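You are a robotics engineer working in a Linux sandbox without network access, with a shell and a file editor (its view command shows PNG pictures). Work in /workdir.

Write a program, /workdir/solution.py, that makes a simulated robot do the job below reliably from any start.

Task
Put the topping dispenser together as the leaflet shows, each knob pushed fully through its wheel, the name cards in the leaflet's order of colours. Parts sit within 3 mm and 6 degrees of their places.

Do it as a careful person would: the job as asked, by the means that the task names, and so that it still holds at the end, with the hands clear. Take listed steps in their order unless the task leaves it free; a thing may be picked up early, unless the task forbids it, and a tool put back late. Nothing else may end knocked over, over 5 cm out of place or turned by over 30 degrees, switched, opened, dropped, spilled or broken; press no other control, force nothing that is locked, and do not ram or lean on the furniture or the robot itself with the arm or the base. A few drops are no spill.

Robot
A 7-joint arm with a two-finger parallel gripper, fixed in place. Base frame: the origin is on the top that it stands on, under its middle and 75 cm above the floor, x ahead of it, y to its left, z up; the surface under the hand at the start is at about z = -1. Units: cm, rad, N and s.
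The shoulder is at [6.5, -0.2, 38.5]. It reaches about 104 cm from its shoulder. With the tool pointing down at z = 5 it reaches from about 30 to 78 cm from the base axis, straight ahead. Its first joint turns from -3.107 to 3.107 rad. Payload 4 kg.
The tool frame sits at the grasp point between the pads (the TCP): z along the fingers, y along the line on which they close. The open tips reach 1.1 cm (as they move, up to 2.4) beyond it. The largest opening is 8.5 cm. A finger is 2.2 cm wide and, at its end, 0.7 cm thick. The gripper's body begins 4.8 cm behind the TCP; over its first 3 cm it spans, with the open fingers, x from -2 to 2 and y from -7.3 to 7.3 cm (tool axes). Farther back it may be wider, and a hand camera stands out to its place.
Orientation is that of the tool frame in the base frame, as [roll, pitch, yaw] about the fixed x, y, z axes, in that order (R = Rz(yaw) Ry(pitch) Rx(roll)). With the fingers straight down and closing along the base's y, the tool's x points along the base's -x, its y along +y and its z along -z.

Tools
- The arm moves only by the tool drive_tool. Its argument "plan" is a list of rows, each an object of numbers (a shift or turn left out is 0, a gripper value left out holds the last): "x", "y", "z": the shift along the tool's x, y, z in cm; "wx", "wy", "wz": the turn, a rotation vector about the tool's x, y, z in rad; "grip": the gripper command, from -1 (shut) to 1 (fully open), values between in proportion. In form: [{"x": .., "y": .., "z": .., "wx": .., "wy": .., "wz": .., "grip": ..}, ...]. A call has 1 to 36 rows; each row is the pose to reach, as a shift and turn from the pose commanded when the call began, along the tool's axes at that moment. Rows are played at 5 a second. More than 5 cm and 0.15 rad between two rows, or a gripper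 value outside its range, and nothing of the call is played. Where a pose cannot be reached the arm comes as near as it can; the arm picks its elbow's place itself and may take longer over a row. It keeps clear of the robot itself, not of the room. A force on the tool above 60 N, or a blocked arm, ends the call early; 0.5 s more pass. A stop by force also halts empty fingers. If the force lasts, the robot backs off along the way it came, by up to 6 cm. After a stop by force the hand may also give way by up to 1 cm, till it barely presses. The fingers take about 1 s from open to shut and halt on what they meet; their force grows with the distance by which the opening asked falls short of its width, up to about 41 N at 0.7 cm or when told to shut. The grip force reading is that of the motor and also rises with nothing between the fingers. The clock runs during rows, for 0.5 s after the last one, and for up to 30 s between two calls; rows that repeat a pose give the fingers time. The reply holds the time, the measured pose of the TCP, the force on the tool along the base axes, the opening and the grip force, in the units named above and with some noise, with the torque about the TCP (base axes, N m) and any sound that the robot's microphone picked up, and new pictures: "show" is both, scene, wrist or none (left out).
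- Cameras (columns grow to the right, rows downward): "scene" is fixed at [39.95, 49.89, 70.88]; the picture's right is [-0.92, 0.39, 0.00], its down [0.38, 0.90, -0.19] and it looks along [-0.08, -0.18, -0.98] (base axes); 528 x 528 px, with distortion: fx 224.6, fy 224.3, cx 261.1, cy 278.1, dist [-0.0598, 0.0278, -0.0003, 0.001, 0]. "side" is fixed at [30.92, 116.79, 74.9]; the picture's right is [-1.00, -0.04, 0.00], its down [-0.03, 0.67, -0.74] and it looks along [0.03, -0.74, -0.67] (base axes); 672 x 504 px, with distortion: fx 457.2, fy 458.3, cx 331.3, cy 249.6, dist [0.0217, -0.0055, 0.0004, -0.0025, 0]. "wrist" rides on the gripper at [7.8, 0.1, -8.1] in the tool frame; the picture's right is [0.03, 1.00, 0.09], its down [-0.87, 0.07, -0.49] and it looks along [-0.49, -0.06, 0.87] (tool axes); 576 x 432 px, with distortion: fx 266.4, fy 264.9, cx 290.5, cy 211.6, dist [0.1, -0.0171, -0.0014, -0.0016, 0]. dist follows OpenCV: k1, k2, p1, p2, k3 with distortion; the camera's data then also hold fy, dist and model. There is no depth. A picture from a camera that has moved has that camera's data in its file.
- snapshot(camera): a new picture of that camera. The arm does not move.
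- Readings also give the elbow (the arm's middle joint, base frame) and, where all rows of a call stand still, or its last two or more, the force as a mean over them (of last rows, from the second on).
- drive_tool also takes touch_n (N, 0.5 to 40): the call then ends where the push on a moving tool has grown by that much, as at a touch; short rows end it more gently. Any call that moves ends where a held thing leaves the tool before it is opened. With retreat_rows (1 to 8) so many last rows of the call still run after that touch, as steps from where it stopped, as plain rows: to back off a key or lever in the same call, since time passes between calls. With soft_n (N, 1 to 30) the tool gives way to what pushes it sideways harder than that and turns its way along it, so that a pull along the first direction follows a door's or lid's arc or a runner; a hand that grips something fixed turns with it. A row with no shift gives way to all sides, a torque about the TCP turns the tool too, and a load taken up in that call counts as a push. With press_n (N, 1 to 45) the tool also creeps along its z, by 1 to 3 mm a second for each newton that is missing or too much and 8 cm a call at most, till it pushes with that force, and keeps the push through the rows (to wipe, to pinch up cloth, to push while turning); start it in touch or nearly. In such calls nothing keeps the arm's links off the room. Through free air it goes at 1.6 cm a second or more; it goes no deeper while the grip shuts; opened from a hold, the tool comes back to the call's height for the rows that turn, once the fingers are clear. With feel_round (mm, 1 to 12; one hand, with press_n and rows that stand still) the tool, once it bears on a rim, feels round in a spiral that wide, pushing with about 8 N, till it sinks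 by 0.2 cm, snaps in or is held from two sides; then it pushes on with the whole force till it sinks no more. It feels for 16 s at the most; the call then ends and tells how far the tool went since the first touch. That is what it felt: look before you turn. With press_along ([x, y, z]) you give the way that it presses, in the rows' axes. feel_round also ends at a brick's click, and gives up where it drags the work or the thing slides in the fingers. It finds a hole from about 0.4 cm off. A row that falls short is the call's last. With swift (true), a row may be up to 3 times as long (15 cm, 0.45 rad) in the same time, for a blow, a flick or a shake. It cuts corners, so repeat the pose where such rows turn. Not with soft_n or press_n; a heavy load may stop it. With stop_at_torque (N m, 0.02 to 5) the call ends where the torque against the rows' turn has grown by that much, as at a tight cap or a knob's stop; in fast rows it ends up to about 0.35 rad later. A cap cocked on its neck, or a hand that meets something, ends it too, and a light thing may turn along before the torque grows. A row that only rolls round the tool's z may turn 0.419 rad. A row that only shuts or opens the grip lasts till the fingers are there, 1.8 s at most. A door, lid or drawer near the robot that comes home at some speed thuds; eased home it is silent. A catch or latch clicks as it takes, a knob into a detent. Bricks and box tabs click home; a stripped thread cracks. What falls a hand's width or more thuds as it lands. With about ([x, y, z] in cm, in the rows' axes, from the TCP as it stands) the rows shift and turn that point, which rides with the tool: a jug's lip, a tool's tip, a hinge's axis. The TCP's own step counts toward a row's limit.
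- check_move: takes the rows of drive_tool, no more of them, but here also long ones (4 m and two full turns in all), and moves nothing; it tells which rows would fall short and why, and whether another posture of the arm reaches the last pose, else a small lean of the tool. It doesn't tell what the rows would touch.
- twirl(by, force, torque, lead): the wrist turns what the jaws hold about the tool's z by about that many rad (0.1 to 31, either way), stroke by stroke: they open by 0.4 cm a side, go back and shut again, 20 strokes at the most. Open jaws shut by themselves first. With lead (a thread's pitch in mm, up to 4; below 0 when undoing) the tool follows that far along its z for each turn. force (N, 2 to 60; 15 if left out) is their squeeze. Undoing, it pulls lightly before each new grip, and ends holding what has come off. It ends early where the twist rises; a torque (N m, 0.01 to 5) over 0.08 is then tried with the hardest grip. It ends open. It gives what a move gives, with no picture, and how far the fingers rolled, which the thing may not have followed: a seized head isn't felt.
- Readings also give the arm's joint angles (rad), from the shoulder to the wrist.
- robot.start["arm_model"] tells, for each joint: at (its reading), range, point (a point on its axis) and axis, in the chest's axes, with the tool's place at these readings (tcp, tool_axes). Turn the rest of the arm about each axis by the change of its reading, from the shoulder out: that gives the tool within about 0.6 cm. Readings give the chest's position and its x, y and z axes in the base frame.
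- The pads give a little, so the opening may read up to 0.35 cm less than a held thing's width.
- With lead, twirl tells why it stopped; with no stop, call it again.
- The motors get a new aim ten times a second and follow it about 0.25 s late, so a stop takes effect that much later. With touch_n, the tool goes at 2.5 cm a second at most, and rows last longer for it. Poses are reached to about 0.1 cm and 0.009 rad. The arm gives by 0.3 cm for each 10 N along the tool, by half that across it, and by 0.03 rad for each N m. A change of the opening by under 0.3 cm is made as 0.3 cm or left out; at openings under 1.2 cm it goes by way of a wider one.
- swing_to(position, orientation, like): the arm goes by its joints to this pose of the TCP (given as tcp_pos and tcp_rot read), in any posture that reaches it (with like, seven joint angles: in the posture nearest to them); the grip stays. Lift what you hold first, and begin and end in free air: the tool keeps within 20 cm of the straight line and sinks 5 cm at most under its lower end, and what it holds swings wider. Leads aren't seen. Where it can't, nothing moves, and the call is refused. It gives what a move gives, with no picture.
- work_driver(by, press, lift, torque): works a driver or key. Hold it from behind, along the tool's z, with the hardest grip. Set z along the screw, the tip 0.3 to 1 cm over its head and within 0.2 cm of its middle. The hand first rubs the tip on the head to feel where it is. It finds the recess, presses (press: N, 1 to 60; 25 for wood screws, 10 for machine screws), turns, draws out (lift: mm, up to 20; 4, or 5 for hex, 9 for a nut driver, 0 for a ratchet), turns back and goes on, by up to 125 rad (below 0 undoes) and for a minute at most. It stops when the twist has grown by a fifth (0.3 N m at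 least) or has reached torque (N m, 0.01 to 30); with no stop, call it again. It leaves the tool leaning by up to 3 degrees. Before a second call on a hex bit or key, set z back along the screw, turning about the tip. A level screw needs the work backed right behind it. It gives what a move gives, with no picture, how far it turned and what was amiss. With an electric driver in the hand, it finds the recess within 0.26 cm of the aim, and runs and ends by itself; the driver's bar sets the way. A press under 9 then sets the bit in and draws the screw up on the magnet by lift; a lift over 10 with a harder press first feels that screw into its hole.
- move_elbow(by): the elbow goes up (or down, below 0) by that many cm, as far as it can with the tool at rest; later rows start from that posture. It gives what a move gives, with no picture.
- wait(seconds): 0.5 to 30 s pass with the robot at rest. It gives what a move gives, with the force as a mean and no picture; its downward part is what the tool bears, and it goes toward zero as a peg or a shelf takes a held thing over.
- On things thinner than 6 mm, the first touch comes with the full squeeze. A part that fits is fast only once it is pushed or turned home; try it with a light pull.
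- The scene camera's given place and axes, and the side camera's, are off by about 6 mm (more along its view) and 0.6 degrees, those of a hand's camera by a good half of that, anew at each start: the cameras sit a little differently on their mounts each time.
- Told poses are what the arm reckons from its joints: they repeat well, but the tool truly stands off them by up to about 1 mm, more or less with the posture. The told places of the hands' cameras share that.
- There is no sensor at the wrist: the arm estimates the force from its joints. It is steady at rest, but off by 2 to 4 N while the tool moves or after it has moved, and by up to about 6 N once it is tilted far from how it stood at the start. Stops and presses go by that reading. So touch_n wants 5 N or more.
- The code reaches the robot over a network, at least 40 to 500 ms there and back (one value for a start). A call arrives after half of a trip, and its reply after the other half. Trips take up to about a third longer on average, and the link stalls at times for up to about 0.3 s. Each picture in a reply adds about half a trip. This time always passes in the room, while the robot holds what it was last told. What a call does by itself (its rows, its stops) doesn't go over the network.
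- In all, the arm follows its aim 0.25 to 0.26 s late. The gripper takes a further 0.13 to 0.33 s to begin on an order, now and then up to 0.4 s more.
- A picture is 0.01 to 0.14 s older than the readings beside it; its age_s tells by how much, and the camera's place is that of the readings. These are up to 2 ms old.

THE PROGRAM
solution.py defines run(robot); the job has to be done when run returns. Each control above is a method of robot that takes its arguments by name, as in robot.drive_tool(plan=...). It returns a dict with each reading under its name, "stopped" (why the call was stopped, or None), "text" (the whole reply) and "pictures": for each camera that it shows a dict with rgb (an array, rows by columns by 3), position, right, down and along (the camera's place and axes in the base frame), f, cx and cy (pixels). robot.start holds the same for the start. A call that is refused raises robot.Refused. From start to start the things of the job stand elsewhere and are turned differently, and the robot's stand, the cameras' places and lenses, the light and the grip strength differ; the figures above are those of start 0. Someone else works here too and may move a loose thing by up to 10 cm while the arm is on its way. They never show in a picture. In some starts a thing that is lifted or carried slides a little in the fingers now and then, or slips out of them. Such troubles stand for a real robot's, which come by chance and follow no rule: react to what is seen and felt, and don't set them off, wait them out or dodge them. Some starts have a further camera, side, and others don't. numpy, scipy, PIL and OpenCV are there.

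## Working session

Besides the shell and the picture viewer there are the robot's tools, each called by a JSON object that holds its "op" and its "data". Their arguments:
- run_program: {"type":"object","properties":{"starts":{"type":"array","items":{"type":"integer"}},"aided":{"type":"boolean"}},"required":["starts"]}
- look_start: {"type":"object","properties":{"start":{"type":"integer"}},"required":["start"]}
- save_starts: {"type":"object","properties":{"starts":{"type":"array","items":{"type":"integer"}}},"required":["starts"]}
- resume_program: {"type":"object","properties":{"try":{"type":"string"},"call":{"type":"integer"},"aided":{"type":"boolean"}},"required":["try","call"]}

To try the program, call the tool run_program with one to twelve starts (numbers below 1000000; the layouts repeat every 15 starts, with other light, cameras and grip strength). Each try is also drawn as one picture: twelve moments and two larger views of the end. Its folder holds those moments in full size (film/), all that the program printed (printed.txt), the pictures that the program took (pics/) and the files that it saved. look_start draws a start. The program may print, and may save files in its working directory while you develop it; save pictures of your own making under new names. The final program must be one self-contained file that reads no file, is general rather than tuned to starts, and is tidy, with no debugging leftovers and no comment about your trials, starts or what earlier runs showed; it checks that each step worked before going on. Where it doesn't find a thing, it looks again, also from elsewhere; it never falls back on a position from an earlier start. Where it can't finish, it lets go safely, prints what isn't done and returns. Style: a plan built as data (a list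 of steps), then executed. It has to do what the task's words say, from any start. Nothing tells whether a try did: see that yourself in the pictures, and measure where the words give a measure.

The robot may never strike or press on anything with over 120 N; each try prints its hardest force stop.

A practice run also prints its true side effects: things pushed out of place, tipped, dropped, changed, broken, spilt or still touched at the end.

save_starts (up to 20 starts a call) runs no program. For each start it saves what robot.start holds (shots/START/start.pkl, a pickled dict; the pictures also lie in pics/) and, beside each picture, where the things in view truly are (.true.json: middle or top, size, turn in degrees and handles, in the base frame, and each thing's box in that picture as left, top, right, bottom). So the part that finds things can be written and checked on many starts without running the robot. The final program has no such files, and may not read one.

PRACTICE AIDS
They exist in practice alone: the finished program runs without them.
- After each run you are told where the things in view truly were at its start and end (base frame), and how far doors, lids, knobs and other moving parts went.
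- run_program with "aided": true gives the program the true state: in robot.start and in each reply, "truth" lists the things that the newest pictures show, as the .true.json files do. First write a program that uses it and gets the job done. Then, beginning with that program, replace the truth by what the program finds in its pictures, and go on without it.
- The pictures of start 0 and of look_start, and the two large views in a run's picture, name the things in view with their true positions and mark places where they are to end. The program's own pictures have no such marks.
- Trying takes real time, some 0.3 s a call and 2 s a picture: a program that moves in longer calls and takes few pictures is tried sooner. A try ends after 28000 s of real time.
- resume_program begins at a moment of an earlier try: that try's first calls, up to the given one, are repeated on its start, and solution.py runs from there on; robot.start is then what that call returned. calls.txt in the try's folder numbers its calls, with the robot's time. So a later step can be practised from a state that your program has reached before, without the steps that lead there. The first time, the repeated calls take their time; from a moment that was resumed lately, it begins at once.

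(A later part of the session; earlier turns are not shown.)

```bash
cd /workdir; cat src/i_survey.py src/l_run.py
```

```text
# ----------------------------------------------------------------------------------------------
# Looking round for the things
# ----------------------------------------------------------------------------------------------

WORK_AREA = (-52, 60), (-42, 24)  # in the stand's frame
ON_TABLE, ON_TRAY = [TRAY, CATCHER, LID, CHUTE, WHEEL, HOPPER], [*CARDS.values(), KNOB]


def fallen(kind):
    """How a thing may lie that has been dropped or moved."""
    return dict(rests=kind.rests, slacks=[(0.05, 0), (0.4, 25 / kind.shape.radius)])


class Survey:
    def __init__(self, hand):
        self.hand, self.bench, self.views = hand, hand.bench, []
        self.doubts = []  # leads that a close look didn't bear out

    def take_stock(self, veer):
        """Finds everything afresh. The first views are veered by some degrees."""
        bench = self.bench
        bench.parts, bench.headroom, self.hand.camera, self.views = bench.of(ROBOT), 29.0, Camera(), []
        self.find_stand(veer)
        self.overlook(33, 42, -Z)
        self.calibrate()
        behind = squares(bench.stand.pose, (-30, 66), (-6, 44), 14)
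        if not self.insist(lambda: self.search([LEAFLET], lambda _: behind)):
            raise Trouble("the leaflet wasn't found")
        bench.headroom = 13.0
        self.circle_stand()
        self.calibrate()
        self.insist(lambda: self.search(ON_TABLE, self.anywhere))
        bench.headroom = 0.0
        for tray in bench.of(TRAY):
            for direction in ((0, 0.6, -1), (0, -0.4, -1)):
                self.glance(tray.middle, 26, along(tray.pose[:3, :3] @ direction))
        for kind in ON_TRAY:
            for region in self.on_tray(kind):
                bench.search(kind, self.views, region, kind.count, 0.66)
        self.map_table()
        self.look_everywhere()

    def map_table(self):
        """Finds where the table is bare, but for the things of the job: there it shows even and in its tint."""
        bench = self.bench
        points = bench.tiles(*(np.array(WORK_AREA) + (-8, 8)), 2)
        seen, bare = np.zeros((2, len(points)))
        for view in self.views:
            sight, pixels = points - view.pose[:3, 3], view.project(points)
            open_to_view = view.shows(pixels) & (unit(sight)[:, 2] < -0.6)
            for offset in np.c_[polygon(1.2, 4), np.zeros(4)]:
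                open_to_view &= view.expect(points + offset, bench.parts + view.riders)[1] == NOTHING
            seen += open_to_view
            bare += open_to_view & (sample(view.table_mask, pixels[None])[0] > 0)
        own = np.min([part.kind.hull.distance(apply(inverse(part.place), points)) for part in bench.parts
                      if part.kind not in (ROBOT, LEAFLET)], 0) < 3
        free = own | (bare > 0.45 * seen)
        bench.spots, bench.foreign = points[free], points[~free]

    def look_again(self, spot):
        """Looks round a spot, and searches for whatever is missing or no longer where it was."""
        def near(kind):
            slide = 14 if kind.shape.radius > 10 else 6
            return self.perches(kind, spot, 20) + [squares(frame(spot), 12, 12, slide, **fallen(kind))]

        bench, spot = self.bench, np.array([*spot[:2], self.bench.table])
        self.views, self.doubts = [], []
        bench.headroom = 13.0
        for direction in ((0, 0, -1), (0.5, 0.3, -1), (-0.5, 0.3, -1), (0, -0.5, -1)):
            self.glance(spot, 34, along(bench.stand.pose[:3, :3] @ direction))
        for part in [part for part in bench.parts if part.kind in ON_TABLE + ON_TRAY and part.on is None]:
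            others = [other for other in bench.parts if other is not part and other.kind is not TRAY]
            views = [view for view in self.views if view.share_seen(part.corners, others) > 0.9]
            if len(views) > 1 and bench.settle(part, views, 0.02) < bench.SURE:
                bench.parts.remove(part)
        self.check_stand()
        self.track_down(near)
        bench.headroom = 0.0

    def look_everywhere(self):
        """Searches the whole table for what is missing. In the end a doubtful find is better than none."""
        self.bench.headroom = 13.0
        self.insist(lambda: self.track_down(lambda kind: self.perches(kind) + [self.anywhere(kind, **fallen(kind))]))
        for merit, part in ranked(self.doubts):
            if merit > 0.55 and self.bench.missing(part.kind) and not self.bench.overlaps(part):
                self.accept(part)
        self.bench.headroom = 0.0

    def check_stand(self):
        """Follows the stand, with all that is on it, if it has been moved."""
        bench, stand, before, everything = self.bench, self.bench.stand, self.bench.stand.pose, self.bench.parts
        views = [view for view in self.views if view.share_seen(stand.corners) > 0.6]
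        if len(views) > 1 and bench.settle(stand, views, 0.01) < bench.SURE:
            bench.parts = [part for part in everything if stand not in (part, part.on)]
            found = bench.search(STAND, views, squares(before, 0, 0, 14, slacks=[(0.01, 0)]))
            stand.pose, bench.parts = found[0].pose if found else before, everything

    def glance(self, target, distance, dislike):
        with contextlib.suppress(Trouble):
            self.views.append(self.hand.look_at(target, distance, dislike))

    def overlook(self, spacing, distance, direction):
        for spot in self.bench.tiles(*WORK_AREA, spacing):
            self.glance(spot, distance, along(self.bench.stand.pose[:3, :3] @ direction))

    def circle_stand(self):
        poses = []
        for bay in (0, 1, 1, 0, -1, -1):
            self.glance(apply(self.bench.stand.pose, (bay * 7, -2, 7)), 24, unlike(poses))
            poses.append(self.hand.arm.pose)

    def find_stand(self, veer):
        """Sweeps high over the table till the stand shows."""
        bench, side = self.bench, math.copysign(1, self.hand.arm.pose[1, 3])
        region = squares(shift(34), 14, 42, 14, slacks=[(0.8, 0)])
        for bearing in (25, 60, -25, 0, -60, 90, -90):
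            facing = frame(SHOULDER * (1, 1, 0)) @ turn(Z, side * (bearing + veer) * DEG)
            self.hand.go(facing @ shift(46, 0, 40) @ turn(Z, side * 90 * DEG) @ turn(Y, -15 * DEG) @ POINTING_DOWN)
            self.views.append(self.hand.look())
            for stand in bench.search(STAND, self.views[-1:], region):
                self.glance(stand.middle, 42, along(-Z))
                if bench.settle(stand, self.views[-1:], 0.8, STAND.lookalikes) > 0.6:
                    bench.stand = stand
                    return bench.level()
                bench.parts.remove(stand)
        raise Trouble("the stand wasn't found")

    def calibrate(self):
        """Finds the camera's error of mounting and the table's height from all views of the stand."""
        bench = self.bench
        beliefs = [Belief(bench.stand, 1.5, (0.02, 0.02, 3)), Belief(self.hand.camera, (0.3, 0.3, 0.6), 0.4)]
        for reaches in ((16, 12, 8, 5), (8, 4, 2.5, 2)):
            agreement = fit([(view, bench.stand) for view in self.views], beliefs, bench.parts, reaches)
        if agreement < bench.SURE:
            raise Trouble("the stand can't be made out")
        bench.level()

    def anywhere(self, kind, **how):
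        return squares(self.bench.stand.pose, *WORK_AREA, 14 if kind.shape.radius > 10 else 7, **how)

    def on_tray(self, kind):
        y, z, slide = (-7, 2.25, 4.5) if kind is KNOB else (0, 0.45, 0.8)
        return [Region(apply(tray.pose, [(x, y, 0) for x in (-7.6, 0, 7.6)]), slide, [shift(z=z)], [tray])
                for tray in self.bench.of(TRAY) if kind in ON_TRAY]

    def perches(self, kind, spot=SHOULDER, within=math.inf):
        """The regions near a spot where a thing may lie above the table: on the tray and on the stand."""
        stand, rests = self.bench.stand, [moved(rest, STAND_TOP * Z) for rest in kind.rests[:3]]
        top = Region(apply(stand.pose, np.outer(BAYS, PITCH * X)), 6, rests + [frame(CHUTE.seat)] * (kind is CHUTE),
                     [stand], fallen(kind)["slacks"])
        return [region for region in self.on_tray(kind) + [top] * (kind in STACK)
                if cdist([spot[:2]], region.spots[:, :2]).min() < within]

    def insist(self, search):
        """Takes more views from elsewhere till a search succeeds. False if it doesn't."""
        for direction in ((0.3, 0.4, -1), (-0.3, -0.3, -1)):
            if self.bench.missing(CATCHER) and np.mean([view.glare.mean() for view in self.views] or 0) > 0.06:
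                self.look_from_afar(CATCHER)
            if search():
                return True
            self.overlook(25, 36, direction)
        return search()

    def look_from_afar(self, kind):
        """Searches the scene camera's picture for a white thing, which is lost in the glare of the hand's."""
        bench, view = self.bench, View(self.hand.arm.robot.snapshot(camera="scene")["pictures"]["scene"], Camera())
        belief, known = Belief(view.camera, (0.6, 0.6, 1.2), 0.6), bench.without(bench.of(ROBOT)).parts
        for reaches in ((10, 8, 5, 4), (4, 2.5, 2)):
            fit([(view, part) for part in known], [belief], bench.parts, reaches)
        bench.search(kind, [view], self.anywhere(kind), least=0.55)

    def search(self, kinds, where):
        """Searches the views for things that lie as they usually do. True if none is missing then."""
        for kind in kinds:
            self.bench.search(kind, self.views, where(kind), self.bench.missing(kind))
        return not any(map(self.bench.missing, kinds))

    def track_down(self, where):
        """Follows up the likeliest places of the missing things. True if none is missing then."""
        bench = self.bench
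        for kind in filter(bench.missing, ON_TABLE + ON_TRAY):
            enough = len(self.doubts) + 3
            for merit, part in bench.leads(kind, self.views, where(kind)):
                if not bench.missing(kind) or merit < 0.4 or len(self.doubts) == enough:
                    break
                if not bench.overlaps(part) and all(math.dist(part.middle, doubt.middle) > 3
                                                    for _, doubt in self.doubts if doubt.kind is kind):
                    self.follow_up(merit, part)
        return not any(map(bench.missing, ON_TABLE + ON_TRAY))

    def follow_up(self, merit, part):
        """Takes a lead as found, after a close look from three sides unless it is beyond doubt."""
        kind, known = part.kind, len(self.views)
        if merit < 0.85:
            for direction in np.c_[polygon(0.6, 3), -np.ones(3)]:
                self.glance(part.middle, 28, along(direction))
            views = self.views[known:] + self.bench.best_views(self.views[:known], part.middle, 3, 2)
            regions = self.perches(kind, part.middle, 7) + [Region(part.middle[None], 4, **fallen(kind))]
            merit, part = (views and self.bench.leads(kind, views, regions, [part]) or [(0, part)])[0]
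        if merit > 0.62 and not self.bench.overlaps(part):
            self.accept(part)
        else:
            self.doubts.append((merit, part))

    def accept(self, part):
        """Takes note of a part that was found. A card that lies flat is turned so that its light name is up."""
        def lightness(pose):
            face = 0.2 * np.sign(pose[2, 1]) * Y
            return sum(sample(view.rgb, view.project(apply(pose, CARD_NAME + face))).mean() for view in views)

        self.bench.parts.append(part)
        if part.kind in CARDS.values():
            views = self.bench.best_views(self.views, part.middle, 3, 3)
            part.pose = max(part.pose, part.pose @ shift(z=3.4) @ turn(Y, math.pi),
                            key=lightness if abs(part.pose[2, 2]) < 0.94 else lambda pose: pose[2, 2])

    def read_colours(self):
        """The cards' colours in the leaflet's picture from above, from left to right."""
        def colour_at(x, y, half_width):
            grid = np.meshgrid(np.linspace(-half_width, half_width, 25) + x, np.linspace(-0.15, 0.15, 5) + y)
            patch = np.stack([*grid, np.zeros((5, 25))], -1)
            return np.median(sample(view.rgb, view.project(apply(leaflet.pose @ LEAFLET_PAGE, patch))).mean(0), 0) + 1

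        leaflet, = self.bench.of(LEAFLET)
        for aside, ahead, distance in ((0, 0.6, 22), (0.3, 0.4, 19), (-0.3, 0.9, 25), (0, 0.2, 30)):
            self.glance(apply(leaflet.pose @ LEAFLET_PAGE, LEAFLET_STRIPS[1]), distance,
                        along(leaflet.pose[:3, :3] @ (aside, ahead, -1)))
            view = self.views[-1]
            self.bench.settle(leaflet, [view] + self.bench.best_views(self.views[:-1], leaflet.middle, 15, 2))
            grey = np.median([colour_at(x, y, 0.6) for x, y, _ in np.array(LEAFLET_STRIPS[:2]) + 2.8 * X], 0)
            hues = [hue(np.log(colour_at(x, y, 1.2) / grey)) for x, y, _ in LEAFLET_STRIPS]
            for order in itertools.permutations(CARD_COLOURS):
                if all(seen @ unit(hue(np.log(CARD_COLOURS[name]))) > max(0.75 * np.linalg.norm(seen), 0.04)
                       for seen, name in zip(hues, order)):
                    return order
        raise Trouble("the leaflet's order of colours can't be read")

# ----------------------------------------------------------------------------------------------
# The job
# ----------------------------------------------------------------------------------------------

TRIES = 12


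def make_plan(colours, bays):
    """The leaflet's steps in its order; then the outer parts once more, to see that they still sit."""
    chutes, wheels, knobs, hoppers, lids = ([Step(kind, bay, STACK[:k]) for bay in bays(kind)]
                                            for k, kind in enumerate(STACK))
    catcher, cards = Step(CATCHER, 0), [Step(CARDS[colour], bay) for bay, colour in zip(BAYS, colours)]
    return [catcher, Step(LID), *chutes, *wheels, *knobs, Step(HOPPER), *hoppers, *lids, *cards, catcher, *lids]


class Job:
    def __init__(self, robot):
        self.bench = Bench()
        self.hand = Hand(robot, self.bench)
        self.survey, self.fitter = Survey(self.hand), Fitter(self.hand)

    def prepare(self):
        """Looks round and reads the leaflet, once more from elsewhere if need be. Returns the plan."""
        for veer in (0, 14, -14):
            try:
                self.survey.take_stock(veer)
                return make_plan(self.survey.read_colours(), self.bench.far_bays_first)
            except Trouble as trouble:
                reason = str(trouble)
        print(f"Nothing is done: {reason}.")
        return []

    def carry_out(self, step):
        """Works at a step till it is seen to be done. Returns None, or why it isn't."""
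        if not all(self.bench.fitted(kind, step.bay) for kind in step.needs):
            return "an earlier part is missing"
        troubles = ["it doesn't sit in its place"]
        for _ in range(TRIES):
            try:
                self.empty_hand()
                if self.fitter.advance(step):
                    return None
            except Trouble as trouble:
                troubles.append(str(trouble))
                self.recover(step, self.hand.arm.pose[:3, 3] if trouble.spot is None else trouble.spot)
                if troubles.count(str(trouble)) > (1 if self.bench.missing(step.kind) else 3):
                    break
                if step.needs and not self.bench.fitted(step.kind, step.bay) \
                        and self.carry_out(Step(step.kind.host, step.bay)):
                    return "an earlier part has come off"
        return troubles[-1]

    def empty_hand(self):
        if self.hand.arm.holding:
            self.fitter.put_aside()
        elif self.hand.held:
            self.hand.arm.set_opening(self.hand.arm.opening + 1.2)
        self.hand.held = None

    def recover(self, step, spot):
        """Frees the hand and sees how things stand where the trouble was."""
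        for _ in range(2):
            with contextlib.suppress(Trouble):
                self.empty_hand()
                self.fitter.look_into(step, spot)
                self.survey.look_again(spot)
                return self.survey.look_everywhere()

    def finish(self):
        """Leaves the hand empty and high above everything."""
        with contextlib.suppress(Trouble):
            self.empty_hand()
            pose = self.hand.arm.pose
            self.hand.go(within_reach(moved(pose, Z * max(36 - pose[2, 3], 0))))


def run(robot):
    job = Job(robot)
    plan = job.prepare()
    reasons = {step: job.carry_out(step) for step in plan}
    job.finish()
    for step, reason in reasons.items():
        if reason:
            print(f"Not done: {step}: {reason}.")
```

View /workdir/runs/052_start69/film.png

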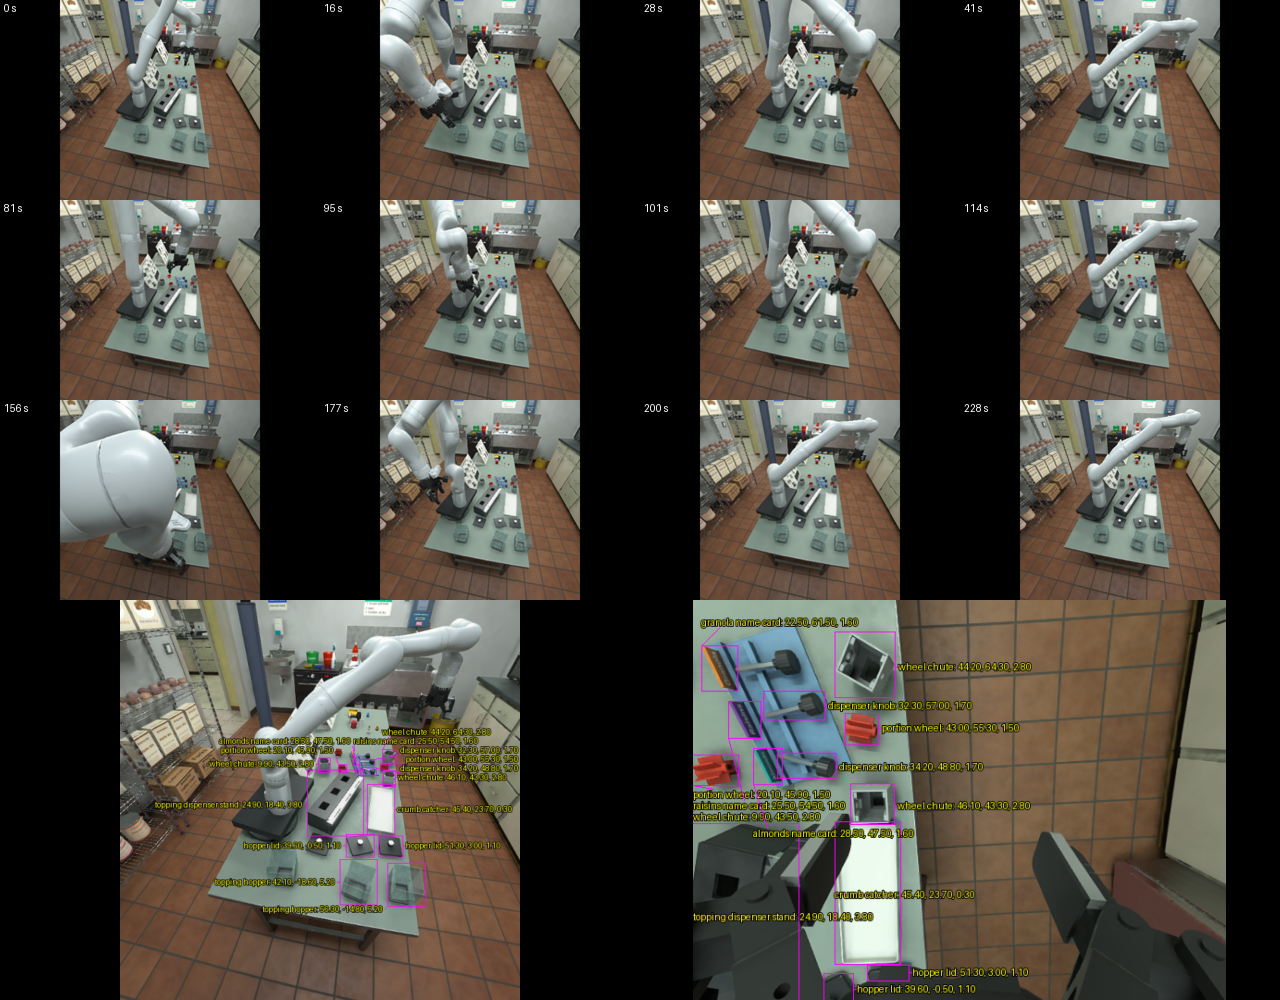

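```bash
cd /workdir; cat src/g_bench.py; grep -n "lookalike" src/*.py; cat dev/harness.py dev/lib.py
```

```text
# ----------------------------------------------------------------------------------------------
# What is known to be on the table
# ----------------------------------------------------------------------------------------------

class Part(Body):
    def __init__(self, kind, pose):
        super().__init__(kind.shape, pose)
        self.kind, self.bay = kind, None

    @property
    def middle(self):
        return apply(self.place, self.kind.hull.middle)

    @property
    def corners(self):
        return apply(self.place, self.kind.hull.corners)


class Room:
    """The hulls that the hand and what it holds have to keep clear of."""

    def __init__(self, parts, floor):
        self.floor, self.hulls = floor, [part.kind.hull for part in parts]
        self.inverses = [inverse(part.place) for part in parts]
        self.margins = [part.kind.margin if part.on is None or part.kind in (HOPPER, LID) else 0.0 for part in parts]
        self.middles = np.array([apply(part.place, part.kind.hull.middle) for part in parts])
        self.radii = np.array([hull.radius for hull in self.hulls]) + self.margins
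        self.tall = [k for k, part in enumerate(parts) if part.kind is not ROBOT and part.corners[:, 2].max() > 15]

    def gap(self, pose, shape, most=2.0):
        """The least room round a shape at a pose, up to most."""
        most = min((shape.corners @ pose[2, :3]).min() + pose[2, 3] - self.floor, most)
        for k in np.flatnonzero(shape.distance(apply(inverse(pose), self.middles)) - self.radii < most):
            most = self.hulls[k].gap(shape, self.inverses[k] @ pose, most + self.margins[k]) - self.margins[k]
        return most

    def hand_gap(self, pose, opening, most=2.0):
        """The least room round the hand and the forearm, up to most."""
        forearm = apply(forearm_pose(joints_for(pose)), np.outer(np.linspace(0, FOREARM, 9), Z))
        for k in self.tall:
            most = min(self.hulls[k].distance(apply(self.inverses[k], forearm)).min() - 6, most)
        return self.gap(pose, hand_shape(round(opening, 1)), most)


@dataclass
class Region:
    """Where a search looks: in squares round some spots."""
    spots: np.ndarray
    slide: float  # half the side of a square
    rests: list = None  # how the thing lies there, if not as it usually does on the table
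    ground: list = ()
    slacks: tuple = ((0.1, 0),)  # pairs of how far its height may be off and by how many degrees it may lean


def squares(pose, x, y, slide, **more):
    """The region that covers a stretch of the table, given in the frame of a pose."""
    ticks = 2 * slide * np.arange(-8, 9)
    spots = pose[:3, 3] + np.array(list(itertools.product(ticks, ticks, [0])))
    low, high = np.transpose([span(x), span(y)]) + [[-0.7 * slide], [0.7 * slide]]
    local = apply(inverse(pose), spots)[:, :2]
    return Region(spots[((local > low) & (local < high)).all(1)], slide, **more)


class Bench:
    """The things on the table, as the pictures have shown them."""

    SURE = 0.45

    def __init__(self):
        self.parts, self.stand, self.table = [Part(ROBOT, np.eye(4))], None, -1.0
        self.headroom = 0.0  # kept over the table for things that haven't been found yet
        self.spots = np.zeros((0, 3))  # points of the table on which only things of the job have been seen
        self.foreign = np.zeros((0, 3))  # points that are taken by other things, off the table or unseen

    def add(self, part, bay=None):
        """Takes note of a part: loose, or fitted in a bay, with its frame turned as its seat's."""
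        self.parts.append(part)
        if bay is not None:
            part.pose = part.pose @ nearest_twin(part.kind, part.place, self.seat(part.kind, bay))
            part.ride(self.stand)
            part.bay = bay

    def without(self, parts):
        other = copy.copy(self)
        other.parts = [part for part in self.parts if part not in parts]
        return other

    def built_up(self):
        """The bench as it will be when the lids are on."""
        later = self.without([part for part in self.parts if part.kind in STACK])
        for kind, bay in itertools.product(STACK, BAYS):
            later.add(Part(kind, later.seat(kind, bay)), bay)
        return later

    def of(self, kind):
        return [part for part in self.parts if part.kind is kind]

    def loose(self, kind):
        return [part for part in self.of(kind) if part.on is None]

    def strays(self):
        """The loose parts that may be laid elsewhere on the table."""
        return [part for kind in (LID, CHUTE, WHEEL, HOPPER) for part in self.loose(kind)]

    def missing(self, kind):
        return kind.count - len(self.of(kind))

    def fitted(self, kind, bay):
        return next((part for part in self.of(kind) if part.bay == bay), None)

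    def host(self, kind, bay):
        return self.stand if kind.host is STAND else self.fitted(kind.host, bay)

    def seat(self, kind, bay):
        """Where a part of a kind belongs in a bay."""
        return self.host(kind, bay).place @ shift(bay * PITCH if kind.host is STAND else 0) @ frame(kind.seat)

    def far_bays_first(self, kind):
        """The bays in the order in which no part of a kind has to be carried over one that is in already."""
        side = sum(apply(inverse(self.stand.pose), part.middle)[0] for part in self.loose(kind))
        return sorted(BAYS, key=lambda bay: bay * side)

    def off_seat(self, part):
        return difference(self.seat(part.kind, part.bay), part.place)

    def seated(self, part):
        off = self.off_seat(part)
        leaning = np.linalg.norm(off[3:] * (1, part.kind not in (WHEEL, KNOB), 1))
        return off[:3] @ part.kind.outward < 0.24 and np.linalg.norm(off[:3]) < 0.35 and leaning < 4.5 * DEG

    def reseat(self, part, off=(0,) * 6):
        """Takes a fitted part to be off its seat by a shift and turn."""
        part.pose = inverse(self.stand.pose) @ nudged(self.seat(part.kind, part.bay), off)

    def snug(self, part):
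        """Brings the pose of a part that sits in its place within the play that it has there."""
        play = np.r_[0.11, 0.11, 0.03, np.array([0.25, 0.25, 2]) * DEG]
        self.reseat(part, np.clip(self.off_seat(part), -play, play))

    def room(self, *leave_out):
        return Room([part for part in self.parts if part not in leave_out], self.table + self.headroom)

    def clutter_height(self, poses):
        """The top of the tallest loose part that someone may have moved under some tool poses."""
        way = np.array(poses)[:, :2, 3]
        return max([self.table + self.headroom] + [part.corners[:, 2].max() for part in self.parts if part.kind.host
                                                   and part.on is None and cdist(way, part.corners[:, :2]).min() < 16])

    def under(self, points):
        """Whether the table lies under all of some points."""
        return cdist(points[:, :2], self.spots[:, :2]).min(1).max() < 2

    def inland(self, point):
        """A level shift that leads from a point away from the table's edge; the nearer that is, the longer."""
        offsets = (self.spots - point) * (1, 1, 0)
        near = offsets[np.linalg.norm(offsets, axis=1) < 22]
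        return 1.4 * near.sum(0) / (len(near) + 1)

    def level(self):
        """Sets the stand level, and takes the table's height from it."""
        self.stand.pose = frame(self.stand.pose[:3, 3]) @ turn(Z, heading(self.stand.pose))
        self.table = self.stand.pose[2, 3]

    def tiles(self, x, y, size):
        """The middles of squares that cover a stretch of the table, given in the stand's frame."""
        ticks = [np.linspace(low + size / 2, high - size / 2, math.ceil((high - low) / size)) for low, high in (x, y)]
        return apply(self.stand.pose, [(a, b, 0) for k, a in enumerate(ticks[0]) for b in ticks[1][::(-1) ** k]])

    def best_views(self, views, middle, radius, count):
        """The views that show a patch nearest, steepest and least hidden."""
        def badness(view):
            sight = view.pose[:3, 3] - middle
            return np.linalg.norm(sight) / min(unit(sight)[2], 0.9) ** 3 * (6 - 5 * view.share_seen(patch, screens))

        patch = middle + np.c_[np.vstack([polygon(radius, 10), polygon(radius / 2, 5)]), np.zeros(15)]
        screens = [part for part in self.parts if part.kind in (ROBOT, STAND, LEAFLET)]
        return sorted((view for view in views if view.shows(view.project(middle))), key=badness)[:count]

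    def settle(self, part, views, height=0.1, lookalikes=(np.eye(4),), wobble=0.0):
        """Fits a loose part to some views, starting from each of some turns. Returns how well it agrees."""
        def belief(cm, degrees):
            return Belief(part, (cm, cm, height), (wobble, wobble, degrees), frame(part.middle))

        wobble = wobble or part.kind.wobble
        start, guesses, outcomes = part.pose, [], [(0.0, part.pose)]
        for lookalike in lookalikes:
            part.pose = start @ lookalike
            guesses.append((seek(views, belief(0.5, min(30 / part.shape.radius, 10)), self.parts), part.pose))
        for share, part.pose in ranked(guesses)[:2]:
            if share > 0.35:
                seek(views, belief(0.25, 15 / part.shape.radius), self.parts, 8)
                outcomes.append((fit([(view, part) for view in views], [belief(0.5, 5)], self.parts), part.pose))
        agreement, part.pose = ranked(outcomes)[0]
        return agreement

    def tumble(self, part, views):
        """Fits a loose part to some views in whatever attitude, near where it is. Returns how well it agrees."""
        middle, outcomes = part.kind.hull.middle, []
        guesses = [(0, frame(part.middle, axes) @ frame(-middle)) for axes in Rotation.random(200, 0).as_matrix()]
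        for keep, cm, degrees, reach in ((40, (0.4, 0.4, 0.8), 9, 20), (12, 0.4, 7, 14), (4, 0.3, 5, 14)):
            for k, (_, part.pose) in enumerate(guesses):
                guesses[k] = seek(views, Belief(part, cm, degrees, frame(part.middle)), self.parts, reach), part.pose
            guesses = ranked(guesses)[:keep]
        for _, part.pose in guesses:
            outcomes.append((self.settle(part, views, 0.3, part.kind.lookalikes, 3), part.pose))
        agreement, part.pose = ranked(outcomes)[0]
        return agreement

    def out_of_bounds(self, points):
        """Which points are where no part can be: in or on the robot's foot, or far from the table."""
        off = cdist(points[:, :2], self.spots[:, :2]).min(1) > 7 if len(self.spots) else np.hypot(*points.T[:2]) > 90
        return off | (ROBOT.hull.distance(np.minimum(points, (math.inf, math.inf, 9))) < 2.5)

    def overlaps(self, part):
        if self.out_of_bounds(part.middle[None])[0]:
            return True
        return any(np.linalg.norm(other.middle - part.middle) < 2.2
                   or other.kind.hull.distance(apply(inverse(other.place), [part.middle]))[0] < 0
                   for other in self.parts if other is not part and other.kind is not TRAY)

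    def matched(self, kind, views, region):
        """Parts of a kind that may lie in a region, the likeliest first, each after its likeness and agreement."""
        sign, slide, candidates, distinct = kind.sign or kind.shape, region.slide, [], []
        for spot, rest in itertools.product(region.spots, region.rests or kind.rests[:1]):
            body = Body(sign, moved(rest, (*(spot - apply(rest, sign.middle))[:2], self.table)))
            middle = apply(body.pose, sign.middle)
            for view in self.best_views(views, middle, 0.7 * (slide + sign.radius), kind.glances):
                candidates += matches(view, body, distinct_yaws(kind, rest), slide, self.parts, region.ground)
        for likeness, pose in ranked(candidates):
            if len(distinct) < 100 and not self.overlaps(Part(kind, pose)) and \
                    all(cm > 0.7 or rad > 0.2 for cm, rad in (apart(pose, other) for _, other in distinct)):
                distinct.append((likeness, pose))
        for likeness, pose in distinct:
            nearest = self.best_views(views, apply(pose, sign.middle), sign.radius, 3) or views[:1]
            closer = matches(nearest[0], Body(sign, pose), np.arange(-1, 2) * kind.yaws.step * DEG, max(slide / 4, 1.5),
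                             self.parts, region.ground)
            likeness, pose = ranked(closer or [(likeness, pose)])[0]
            for height, wobble in region.slacks:
                part = Part(kind, pose)
                agreement = self.settle(part, nearest, height, kind.lookalikes, wobble) - 0.06 * bool(wobble)
                yield likeness, agreement - 0.12 * (cdist([part.middle[:2]], self.foreign[:, :2]) < 1.5).any(), part

    def search(self, kind, views, region, count=1, least=0.48):
        """Looks for things of a kind in a region, and adds up to count of them."""
        def add_better_than(need):
            for _, agreement, part in ranked(found):
                if len(added) < count and agreement > need and part not in added and not self.overlaps(part):
                    added.append(part)
                    self.parts.append(part)
            return added

        found, added = [], []
        for likeness, agreement, part in self.matched(kind, views, region) if count else ():
            found.append((agreement ** 2 * likeness, agreement, part))
            if len(found) >= 5 + 4 * count and len(add_better_than(max(least, 0.6))) == count:
                break
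        return add_better_than(least)

    def sighted(self, kind, sighting, views, middles):
        """Parts of a kind in any attitude where its colours show near some middles, each after its agreement."""
        top = max(part.corners[:, 2].max() for part in self.parts if part.kind not in (ROBOT, LEAFLET))
        spots = sighting.spots((*middles.min(0)[:2] - 9, self.table), (*middles.max(0)[:2] + 9, top + 4))
        for spot in spots[~self.out_of_bounds(spots)][:4]:
            nearest = self.best_views(views, spot, 3, 4)
            for pose in sighting.poses(nearest, spot, self.table) if nearest else ():
                part = Part(kind, pose)
                yield self.settle(part, nearest, 0.3, wobble=5) - 0.06, part

    def leads(self, kind, views, regions, hints=()):
        """Pairs of a merit and a part that may be a lost one: in some regions, above them, or as one of some hints."""
        def nearest(part):
            return self.best_views(views, part.middle, 3, 4)

        def cover(part):
            return sighting.cover(nearest(part), part.pose[:3, :3], part.pose[:3, 3]) if sighting else 0.14

        def sunk(part):
            return max([0] + [-tray.shape.distance(apply(inverse(tray.pose) @ part.pose, part.shape.corners)).min()
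                              for tray in self.of(TRAY) if kind is not TRAY])

        def plausible(part, air):
            return (len(nearest(part)) > 1 and not self.overlaps(part)
                    and Room(self.without(self.of(LEAFLET)).parts, self.table).gap(part.pose, kind.hull, 3) < air)
< truncated lines 285-320 >
...   if bench.settle(stand, self.views[-1:], 0.8, STAND.lookalikes) > 0.6:
from lib import *
import lib,traceback,time
R=None
def ORDER(k): return BAYS[::-1] if k in (HOPPER,LID) else BAYS
def fmt(d): return ' '.join(f'{x:.2f}' for x in d[:3])+' / '+' '.join(f'{x/DEG:.1f}' for x in d[3:])
def name(t): return getattr(getattr(t,'kind',None),'name',type(t).__name__)
def save_state(h,tag,**extra):
    B=h.bench
    pickle.dump(dict(parts=[(p.kind.name,p.pose,p.bay,p.on is not None) for p in B.parts],table=B.table,spots=B.spots,foreign=B.foreign,cam=h.camera.pose,mount=h.mount,grip=h.arm.grip,
        reply={k:v for k,v in h.arm.reply.items() if k!='pictures'},held=h.held and (h.held.kind.name,h.held.pose),**extra),open(f'mine/{tag}.pkl','wb'))
def load_state(f,robot=None):
    S=pickle.load(open(f,'rb')); B=Bench(); B.parts=[Part(KINDS[n],p) for n,p,_,_ in S['parts']]; B.table=S['table']; B.spots=S.get('spots',[]); B.foreign=S.get('foreign',B.foreign)
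    B.stand=(B.of(STAND)+[None])[0]
    for p,(_,_,bay,on) in zip(B.parts,S['parts']): p.bay=bay; p.on=B.stand if on else None
    h=Hand.__new__(Hand); h.bench=B; h.camera=Camera(); h.camera.pose=S['cam']; h.mount=S['mount']; h.held=S['held'] and Part(KINDS[S['held'][0]],S['held'][1])
    h.arm=Arm.__new__(Arm); h.arm.robot=robot; h.arm.grip=S['grip']; h.arm.holding=False; h.arm.note(dict(S['reply'],stopped=None))
    h.arm.holding=bool(h.held)
    return h,S
def instrument(r):
    def wrap(cls,m,after):
        f=getattr(cls,m)
        def g(self,*a,**k):
            post=after(self,*a)
            try: out=f(self,*a,**k)
            except Trouble as t:
                if not getattr(t,'said',0):
                    r.say('TROUBLE in',m,str(t)); t.said=1
                if m=='advance': print(f'[{r.n}] {a[0]}: {t}')
                raise
            if callable(post): post(out)
            return out
        setattr(cls,m,g)
    def keep():
        if os.path.exists(f'mine/{r.n:03d}.png'): save_state(r.hand,f'{r.n:03d}')
    def held(s,v,*a):
        p=s.hand.held.pose
        return lambda o:(r.say('  held',o and round(o,2),fmt(difference(inverse(s.hand.held.pose),inverse(p)))),keep())
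    def stand(s,v):
        a=s.bench.stand.pose
        return lambda o:(r.say('  stand',round(o,2),fmt(difference(a,s.bench.stand.pose))),keep())
    def host(s,v,step):
        h=s.bench.host(step.kind,step.bay); b=h.pose
        if h is not s.bench.stand: return lambda o:(r.say('  host',round(o,2),fmt(difference(b,h.pose))),keep())
    def settle(s,part,views,*a):
        p=part.pose
        if part not in s.parts: return lambda o:setattr(part,'merit',o)
        return lambda o:(r.say('  settle',part.kind.name,round(o,2),fmt(difference(p,part.pose))),keep())
    wrap(Fitter,'see_held',held); wrap(Fitter,'see_host',host); wrap(Fitter,'see_stand',stand); wrap(Bench,'settle',settle)
    wrap(Fitter,'measure',lambda s,step,p,*a:lambda o:(r.say('  measure',step,round(o,2),fmt(s.bench.off_seat(p))),keep()))
    wrap(Fitter,'grip',lambda s,p,g:r.say(' take',p.kind.name,p.place[:3,3].round(1),'tilt',round(tilt(p.place@g.pose)/DEG),'w',g.width))
    def ins(s,step,twin,*a):
        tool=s.tool_for(step,twin); r.say(' insert tilt',round(tilt(tool)/DEG),tool[:3,3].round(2)); seat=s.bench.seat(step.kind,step.bay); n=r.n
        return lambda o:r.say(' inserted',step,'probes',(r.n-n+2)//4,((s.arm.pose[:3,3]-tool[:3,3])@seat[:3,:3]).round(2))
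    wrap(Fitter,'insert',ins); wrap(Fitter,'lay_down',lambda s,p:r.say(' lay_down',p[:3,3].round(1)))
    def drive(s,step,twin,*a):
        r.drive=(s.bench.seat(KNOB,step.bay),twin@inverse(s.hand.held.pose),[]); r.say(' drive tilt',round(tilt(s.arm.pose)/DEG))
        return lambda o:r.say(' driven',*r.drive[2])
    def stroke(s,step):
        seat,grasp,L=r.drive; arm=s.arm; d=[difference(seat,p@inverse(grasp)) for p in (arm.pose,arm.aim)]; f=np.array(arm.reply['force'])@seat[:3,:3]
        def post(o):
            L.append(f'{o[0]:.{1+(o[0]<0.7)}f}/{o[1]:.0f}/{o[2]:.0f}'); r.say(f'    push arm {d[0][1]:.2f} short {o[0]:.2f} lean {o[1]:.1f} kink {o[2]:.1f} dip {-d[1][3]/DEG:.1f} F {-f[1]:.0f} give {d[1][1]-d[0][1]:.2f} Fz {f[2]:.0f} w {arm.opening:.2f} head',apply(s.hand.held.pose,KNOB_HEAD*Y)[::2].round(2)); keep()
        return post
    wrap(Fitter,'drive',drive); wrap(Fitter,'see_knob_and_chute',stroke)
    wrap(Fitter,'see_wheel',lambda s,*a:lambda o:s.hand.held and r.say(f'  wheel {o[0]:.2f} {o[1]/DEG:.0f}'))
    wrap(Bench,'search',lambda s,k,*a:lambda o:(len(a)<3 or a[2]) and r.say(' search',k.name,[(p.middle.round(0).tolist(),np.round(getattr(p,'merit',0),2).tolist()) for p in o],f'cpu {time.process_time():.0f}'))
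    wrap(Bench,'leads',lambda s,k,v,*a:lambda o:(r.say(' leads',k.name,len(v),[(round(float(m),2),p.middle.round(1).tolist()) for m,p in o[:3]],f'cpu {time.process_time():.0f}'),keep()))
    wrap(Survey,'accept',lambda s,p:lambda o:(r.say(' accept',p.kind.name,p.middle.round(1),'up',p.pose[2,:3].round(2)),keep()))
    for c,m in ((Hand,'go'),(Hand,'look_at'),(Fitter,'advance'),(Fitter,'put_aside')): wrap(c,m,lambda *a:None)
    wrap(Survey,'look_again',lambda s,p:(r.say(' look_again',p.round(1)),save_state(s.hand,f'again{r.n}',n=r.n,colours=r.colours)))
    wrap(Survey,'read_colours',lambda s:lambda o:(setattr(r,'colours',o),r.say(o)))
    def step(s,st):
        k=r.k=r.__dict__.get('k',-1)+1; r.say('STEP',k,st,time.strftime('%H:%M:%S')); save_state(s.hand,f'step{k}',colours=r.colours,n=r.n)
    wrap(Job,'carry_out',step); wrap(Job,'finish',lambda s:(r.say('FINISH'),save_state(s.hand,'step99',colours=r.colours,n=r.n)))
    wrap(Hand,'look',lambda s:lambda o:(setattr(r,'hand',s),keep()))
def impatient(r):
    f,g,depth=Job.carry_out,Hand.look,[0]
    def carry(s,st):
        depth[0]+=1; o=f(s,st); depth[0]-=1
        if o and not depth[0]: s.finish(); raise RuntimeError(f'NOT DONE {st} {o}')
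        return o
    def look(s):
        if r.n>1350 or time.process_time()>1100: raise RuntimeError('TOO LONG')
        return g(s)
    Job.carry_out,Hand.look=carry,look
def job_from(h):
    j=Job.__new__(Job); j.bench,j.hand,j.survey,j.fitter=h.bench,h,Survey(h),Fitter(h); return j
def scene_at(run,n):
    """the view of call n, with the state after its fits"""
    d,R=records(run); h,S=load_state(f'{d}/mine/{n:03d}.pkl'); p=picture(d,R,n)
    v=View(p,h.camera,[Body(finger_shape(round(h.arm.opening,1)),told_pose(p)@inverse(h.mount))]); v.n=n
    if h.held: h.held.on=v.riders[0]; v.riders.append(h.held)
    return h,v
def show(run,ns,cols=3,sc=0.9,out='a.png',zoom=1,raw=False):
    ims=[]
    for n in ns:
        r=run
        if isinstance(n,tuple): r,n=n
        h,v=scene_at(r,n); P=h.bench.parts+[h.held]*bool(h.held)
        im=overlay(v,[] if raw else [p for p in P if p.kind not in (ROBOT,LEAFLET)],P,sc=zoom,crop=False)
        if zoom>1:
            c=np.int32(v.project(apply(v.riders[0].pose,(0,0,4)))*zoom); x,y=np.clip(c-(288,216),0,np.array(im.shape[1::-1])-(576,432)); im=np.ascontiguousarray(im[y:y+432,x:x+576])
        cv2.putText(im,f'{r} {n}',(5,20),0,0.6,(255,0,255),2); ims.append(im)
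    mont(ims,cols,sc,out)
def crops(run,ns,box,sc=2,cols=3,out='a.png',gamma=0.8):
    d,R=records(run); ims=[]
    for n in ns:
        im=np.ascontiguousarray(picture(d,R,n)['rgb'][box[1]:box[3],box[0]:box[2]]); im=cv2.resize(im,None,fx=sc,fy=sc,interpolation=cv2.INTER_CUBIC); im=(255*(im/255.)**gamma).astype(np.uint8); cv2.putText(im,f'{n}',(5,20),0,0.6,(255,0,255),2); ims.append(im)
    mont(ims,cols,1,out)
def wire(v,pieces,pose=np.eye(4),im=None,col=(255,0,255),gamma=0.6):
    if im is None: im=np.ascontiguousarray((255*(v.rgb/255.)**gamma).astype(np.uint8))
    for pc in pieces:
        for a,b in pc.edges():
            q=v.project(apply(pose,np.linspace(a,b,40))); ok=v.shows(q,-50)
            for i in range(39):
                if ok[i] and ok[i+1]: cv2.line(im,tuple(np.int32(q[i]+.5)),tuple(np.int32(q[i+1]+.5)),col,1)
    return im
import os
for _k in ("OMP_NUM_THREADS","OPENBLAS_NUM_THREADS"): os.environ[_k]="1"
import glob,pickle,json,sys,os
from PIL import Image
_src=''.join(open(f).read() for f in sorted(glob.glob('/workdir/src/*.py')))
import hashlib
_f=f'/tmp/src_{hashlib.md5(_src.encode()).hexdigest()[:4]}.py'; open(_f,'w').write(_src)
exec(compile(_src,_f,'exec'))
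np.set_printoptions(precision=3,suppress=True,linewidth=170)
def tool_of(o): return frame(o['tcp_pos'],Rotation.from_euler('xyz',o['tcp_rot']).as_matrix())
def pkv(run,n,cam):
    f=glob.glob(f'/workdir/runs/{run}*/m_{n:02d}_*.pkl')[0]
    o=pickle.load(open(f,'rb'))
    v=View(list(o['pictures'].values())[0],cam,[Body(Shape(fingers(o['gripper_width']),0.25),tool_of(o))]); v.o=o; v.name=f.split('/')[-1]
    return v
def overlay(view,bodies,others=(),sc=2,crop=True,gamma=0.8):
    im=cv2.resize(view.rgb,None,fx=sc,fy=sc,interpolation=cv2.INTER_CUBIC); im=(255*(im/255.)**gamma).astype(np.uint8)
    allp=[]
    for b in bodies:
        o=Outline(view,b,others,most=2000)
        if not len(o.points): continue
        o.search(2.5); r=o.residuals()[0]; px=o.locate()[1]; allp.append(px)
        for p,s,m in zip(px,o.strength,r):
            col=(255,0,0) if s==0 else (0,255,0) if abs(m)<0.7 else (255,255,0)
            q=(p+0.5)*sc-0.5
            cv2.circle(im,(int(round(q[0])),int(round(q[1]))),1,col,-1)
    if crop and allp:
        a=np.vstack(allp); lo=np.maximum(a.min(0)-25,0)*sc; hi=(a.max(0)+25)*sc
        im=im[int(lo[1]):int(hi[1]),int(lo[0]):int(hi[0])]
    return np.ascontiguousarray(im)
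def mont(ims,cols,sc,out):
    ims=[cv2.resize(i,None,fx=sc,fy=sc,interpolation=cv2.INTER_CUBIC if sc>1 else cv2.INTER_AREA) if sc!=1 else i for i in ims]
    rows=[ims[i:i+cols] for i in range(0,len(ims),cols)]
    W=np.zeros((sum(max(i.shape[0] for i in r) for r in rows),max(sum(i.shape[1] for i in r) for r in rows),3),np.uint8); y=0
    for r in rows:
        x=0
        for i in r: W[y:y+i.shape[0],x:x+i.shape[1]]=i; x+=i.shape[1]
        y+=max(i.shape[0] for i in r)
    Image.fromarray(W).save('/workdir/v/'+out)
def plane(v,pose,ax,at,ur,vr,s=40,grid=1.0,gamma=0.7):
    """view rectified on the plane axis ax = at of pose; first other axis to the right, second upward"""
    a=np.arange(ur[0],ur[1],1/s);b=np.arange(vr[1],vr[0],-1/s)
    A,B=np.meshgrid(a,b); P=np.insert(np.stack([A,B],-1),ax,at,axis=-1)
    uv=v.project(apply(pose,P)).astype(np.float32)
    im=cv2.remap(v.rgb,uv[...,0],uv[...,1],cv2.INTER_CUBIC); im=(255*(im/255.)**gamma).astype(np.uint8)
    xs=np.arange(np.ceil(ur[0]/grid)*grid,ur[1],grid); ys=np.arange(np.ceil(vr[0]/grid)*grid,vr[1],grid)
    for x in xs:
        for y in ys:
            cv2.drawMarker(im,(int(round((x-ur[0])*s)),int(round((vr[1]-y)*s))),(255,0,255) if abs(x)<1e-6 or abs(y)<1e-6 else (255,255,0),cv2.MARKER_CROSS,5,1)
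        cv2.putText(im,f'{x:g}',(int((x-ur[0])*s)-4,12),0,0.4,(255,0,0),1)
    for y in ys: cv2.putText(im,f'{y:g}',(1,int((vr[1]-y)*s)+4),0,0.4,(255,0,0),1)
    return im
def edge_report(sight,others=(),reach=4,minn=6):
    """per straight edge: the 2-dof offset that the views ask for"""
    G={}
    for v,b in sight:
        o=Outline(v,b,others,most=5000)
        if not len(o.points): continue
        o.search(reach); r,J,_=o.residuals()
        for p,t,s,m,j in zip(o.points,o.tangents,o.strength,r,J):
            if s<0.3: continue
            t=t*np.sign(t[np.abs(t).argmax()]); base=p-t*(p@t)
            G.setdefault((tuple(t.round(2)+0.),tuple(base.round(2)+0.)),[]).append((m,*j[:3]))
    for k,L in sorted(G.items()):
        if len(L)<minn: continue
        L=np.array(L); w=np.ones(len(L))
        for _ in range(6):
            N=L[:,1:].T@(L[:,1:]*w[:,None])+np.eye(3)*4; d=np.linalg.solve(N,L[:,1:].T@(L[:,0]*w)); w=1/(1+((L[:,0]-L[:,1:]@d)/0.5)**2)
        print(np.array(k[0]),np.array(k[1]),'n',len(L),'->',(np.array(k[1])+d).round(2),'sd',np.sqrt(np.diag(np.linalg.inv(N))).round(2))
def rest(x,y,z,yaw): return shift(x,y,z)@turn(Z,yaw*DEG)
def truth(s):
    T={}
    for f in glob.glob(f'/workdir/shots/{s%15}/pics/*.true.json'):
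        for t in json.load(open(f))['things']: T[(t['name'],tuple(t['centre']))]=t
    return list(T.values())
def true_stand(s):
    t=[t for t in truth(s) if 'stand' in t['name']][0]
    return rest(t['centre'][0],t['centre'][1],t['foot_top_z'][0],t['yaw'])@shift(0,1.3,0)

KINDS={k.name:k for k in [STAND,TRAY,LEAFLET,CATCHER,CHUTE,WHEEL,KNOB,HOPPER,LID,ROBOT,*CARDS.values()]}
class Proxy:
    """records the calls"""
    def __init__(s,robot,n=0): s.r=robot; s.start=robot.start; s.Refused=robot.Refused; s.n=n; s.log=open('log.txt','w',buffering=1); s.rec=open('rec.pkl','wb'); s.dump('start',{},robot.start); s.t=0
    def dump(s,name,kw,o):
        if 'wrist' in o.get('pictures',{}): os.makedirs('mine',exist_ok=True); cv2.imwrite(f'mine/{s.n:03d}.png',np.asarray(o['pictures']['wrist']['rgb'],np.uint8)[...,::-1],[cv2.IMWRITE_PNG_COMPRESSION,1])
        o=dict(o); o['pictures']={c:{k:v for k,v in p.items() if k!='rgb'} for c,p in o.get('pictures',{}).items()}
        pickle.dump((s.n,name,kw,o),s.rec); s.rec.flush()
    def say(s,*a): print(f'[{s.n} {s.t:.0f}s]',*a,file=s.log)
    def __getattr__(s,name):
        def call(**kw):
            o=getattr(s.r,name)(**kw); s.n+=1; s.dump(name,kw,o); s.t=o.get('time',s.t)
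            if name!='snapshot':
                s.say('   ',name,len(kw.get('plan',[])),{k:v for k,v in kw.items() if k!='plan'} or '',np.round(o['tcp_pos'],2),'F',o['force'],'w',o['gripper_width'],o['grip_force'],o['stopped'] or '')
            return o
        return call
def records(run):
    d=glob.glob(f'/workdir/runs/{run}*')[0]; f=open(d+'/rec.pkl','rb'); R={}
    while True:
        try: n,name,kw,o=pickle.load(f)
        except EOFError: return d,R
        R[n]=(name,kw,o)
def picture(d,R,n):
    p=dict(R[n][2]['pictures']['wrist']); p['rgb']=np.array(Image.open(f'{d}/mine/{n:03d}.png').convert('RGB')); return p
def all_views(run,cam,mount=None):
    d,R=records(run); V={}; w=8.5
    if mount is None: mount=inverse(tool_of(R[0][2]))@told_pose(R[0][2]['pictures']['wrist'])
    for n,(name,kw,o) in R.items():
        w=o.get('gripper_width',w)
        if name=='snapshot':
            p=picture(d,R,n); V[n]=View(p,cam,[Body(finger_shape(round(w,1)),told_pose(p)@inverse(mount))]); V[n].n=n
    return V
def calibrated(run):
    s=int(run.split('start')[1]); cam=Camera(); B=Bench(); V=all_views(run,cam); vs=list(V.values())[:22]
    B.stand=Part(STAND,true_stand(s)); B.parts.append(B.stand)
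    bel=[Belief(B.stand,1.5,(0.02,0.02,3)),Belief(cam,(0.3,0.3,0.6),0.4)]
    for r in ((16,12,8,5),(8,4,2.5,2)): a=fit([(v,B.stand) for v in vs],bel,B.parts,r)
    B.level(); return s,cam,B,V
def true_parts(s,kind,table):
    z={'wheel':2.05,'knob':2.25,'card':0.4}.get(kind.name.split()[-1],0)
    return [Part(kind,rest(*t['centre'][:2],table+z,t['yaw'])) for t in truth(s) if t['name'].endswith(kind.name.split()[-1])]
```

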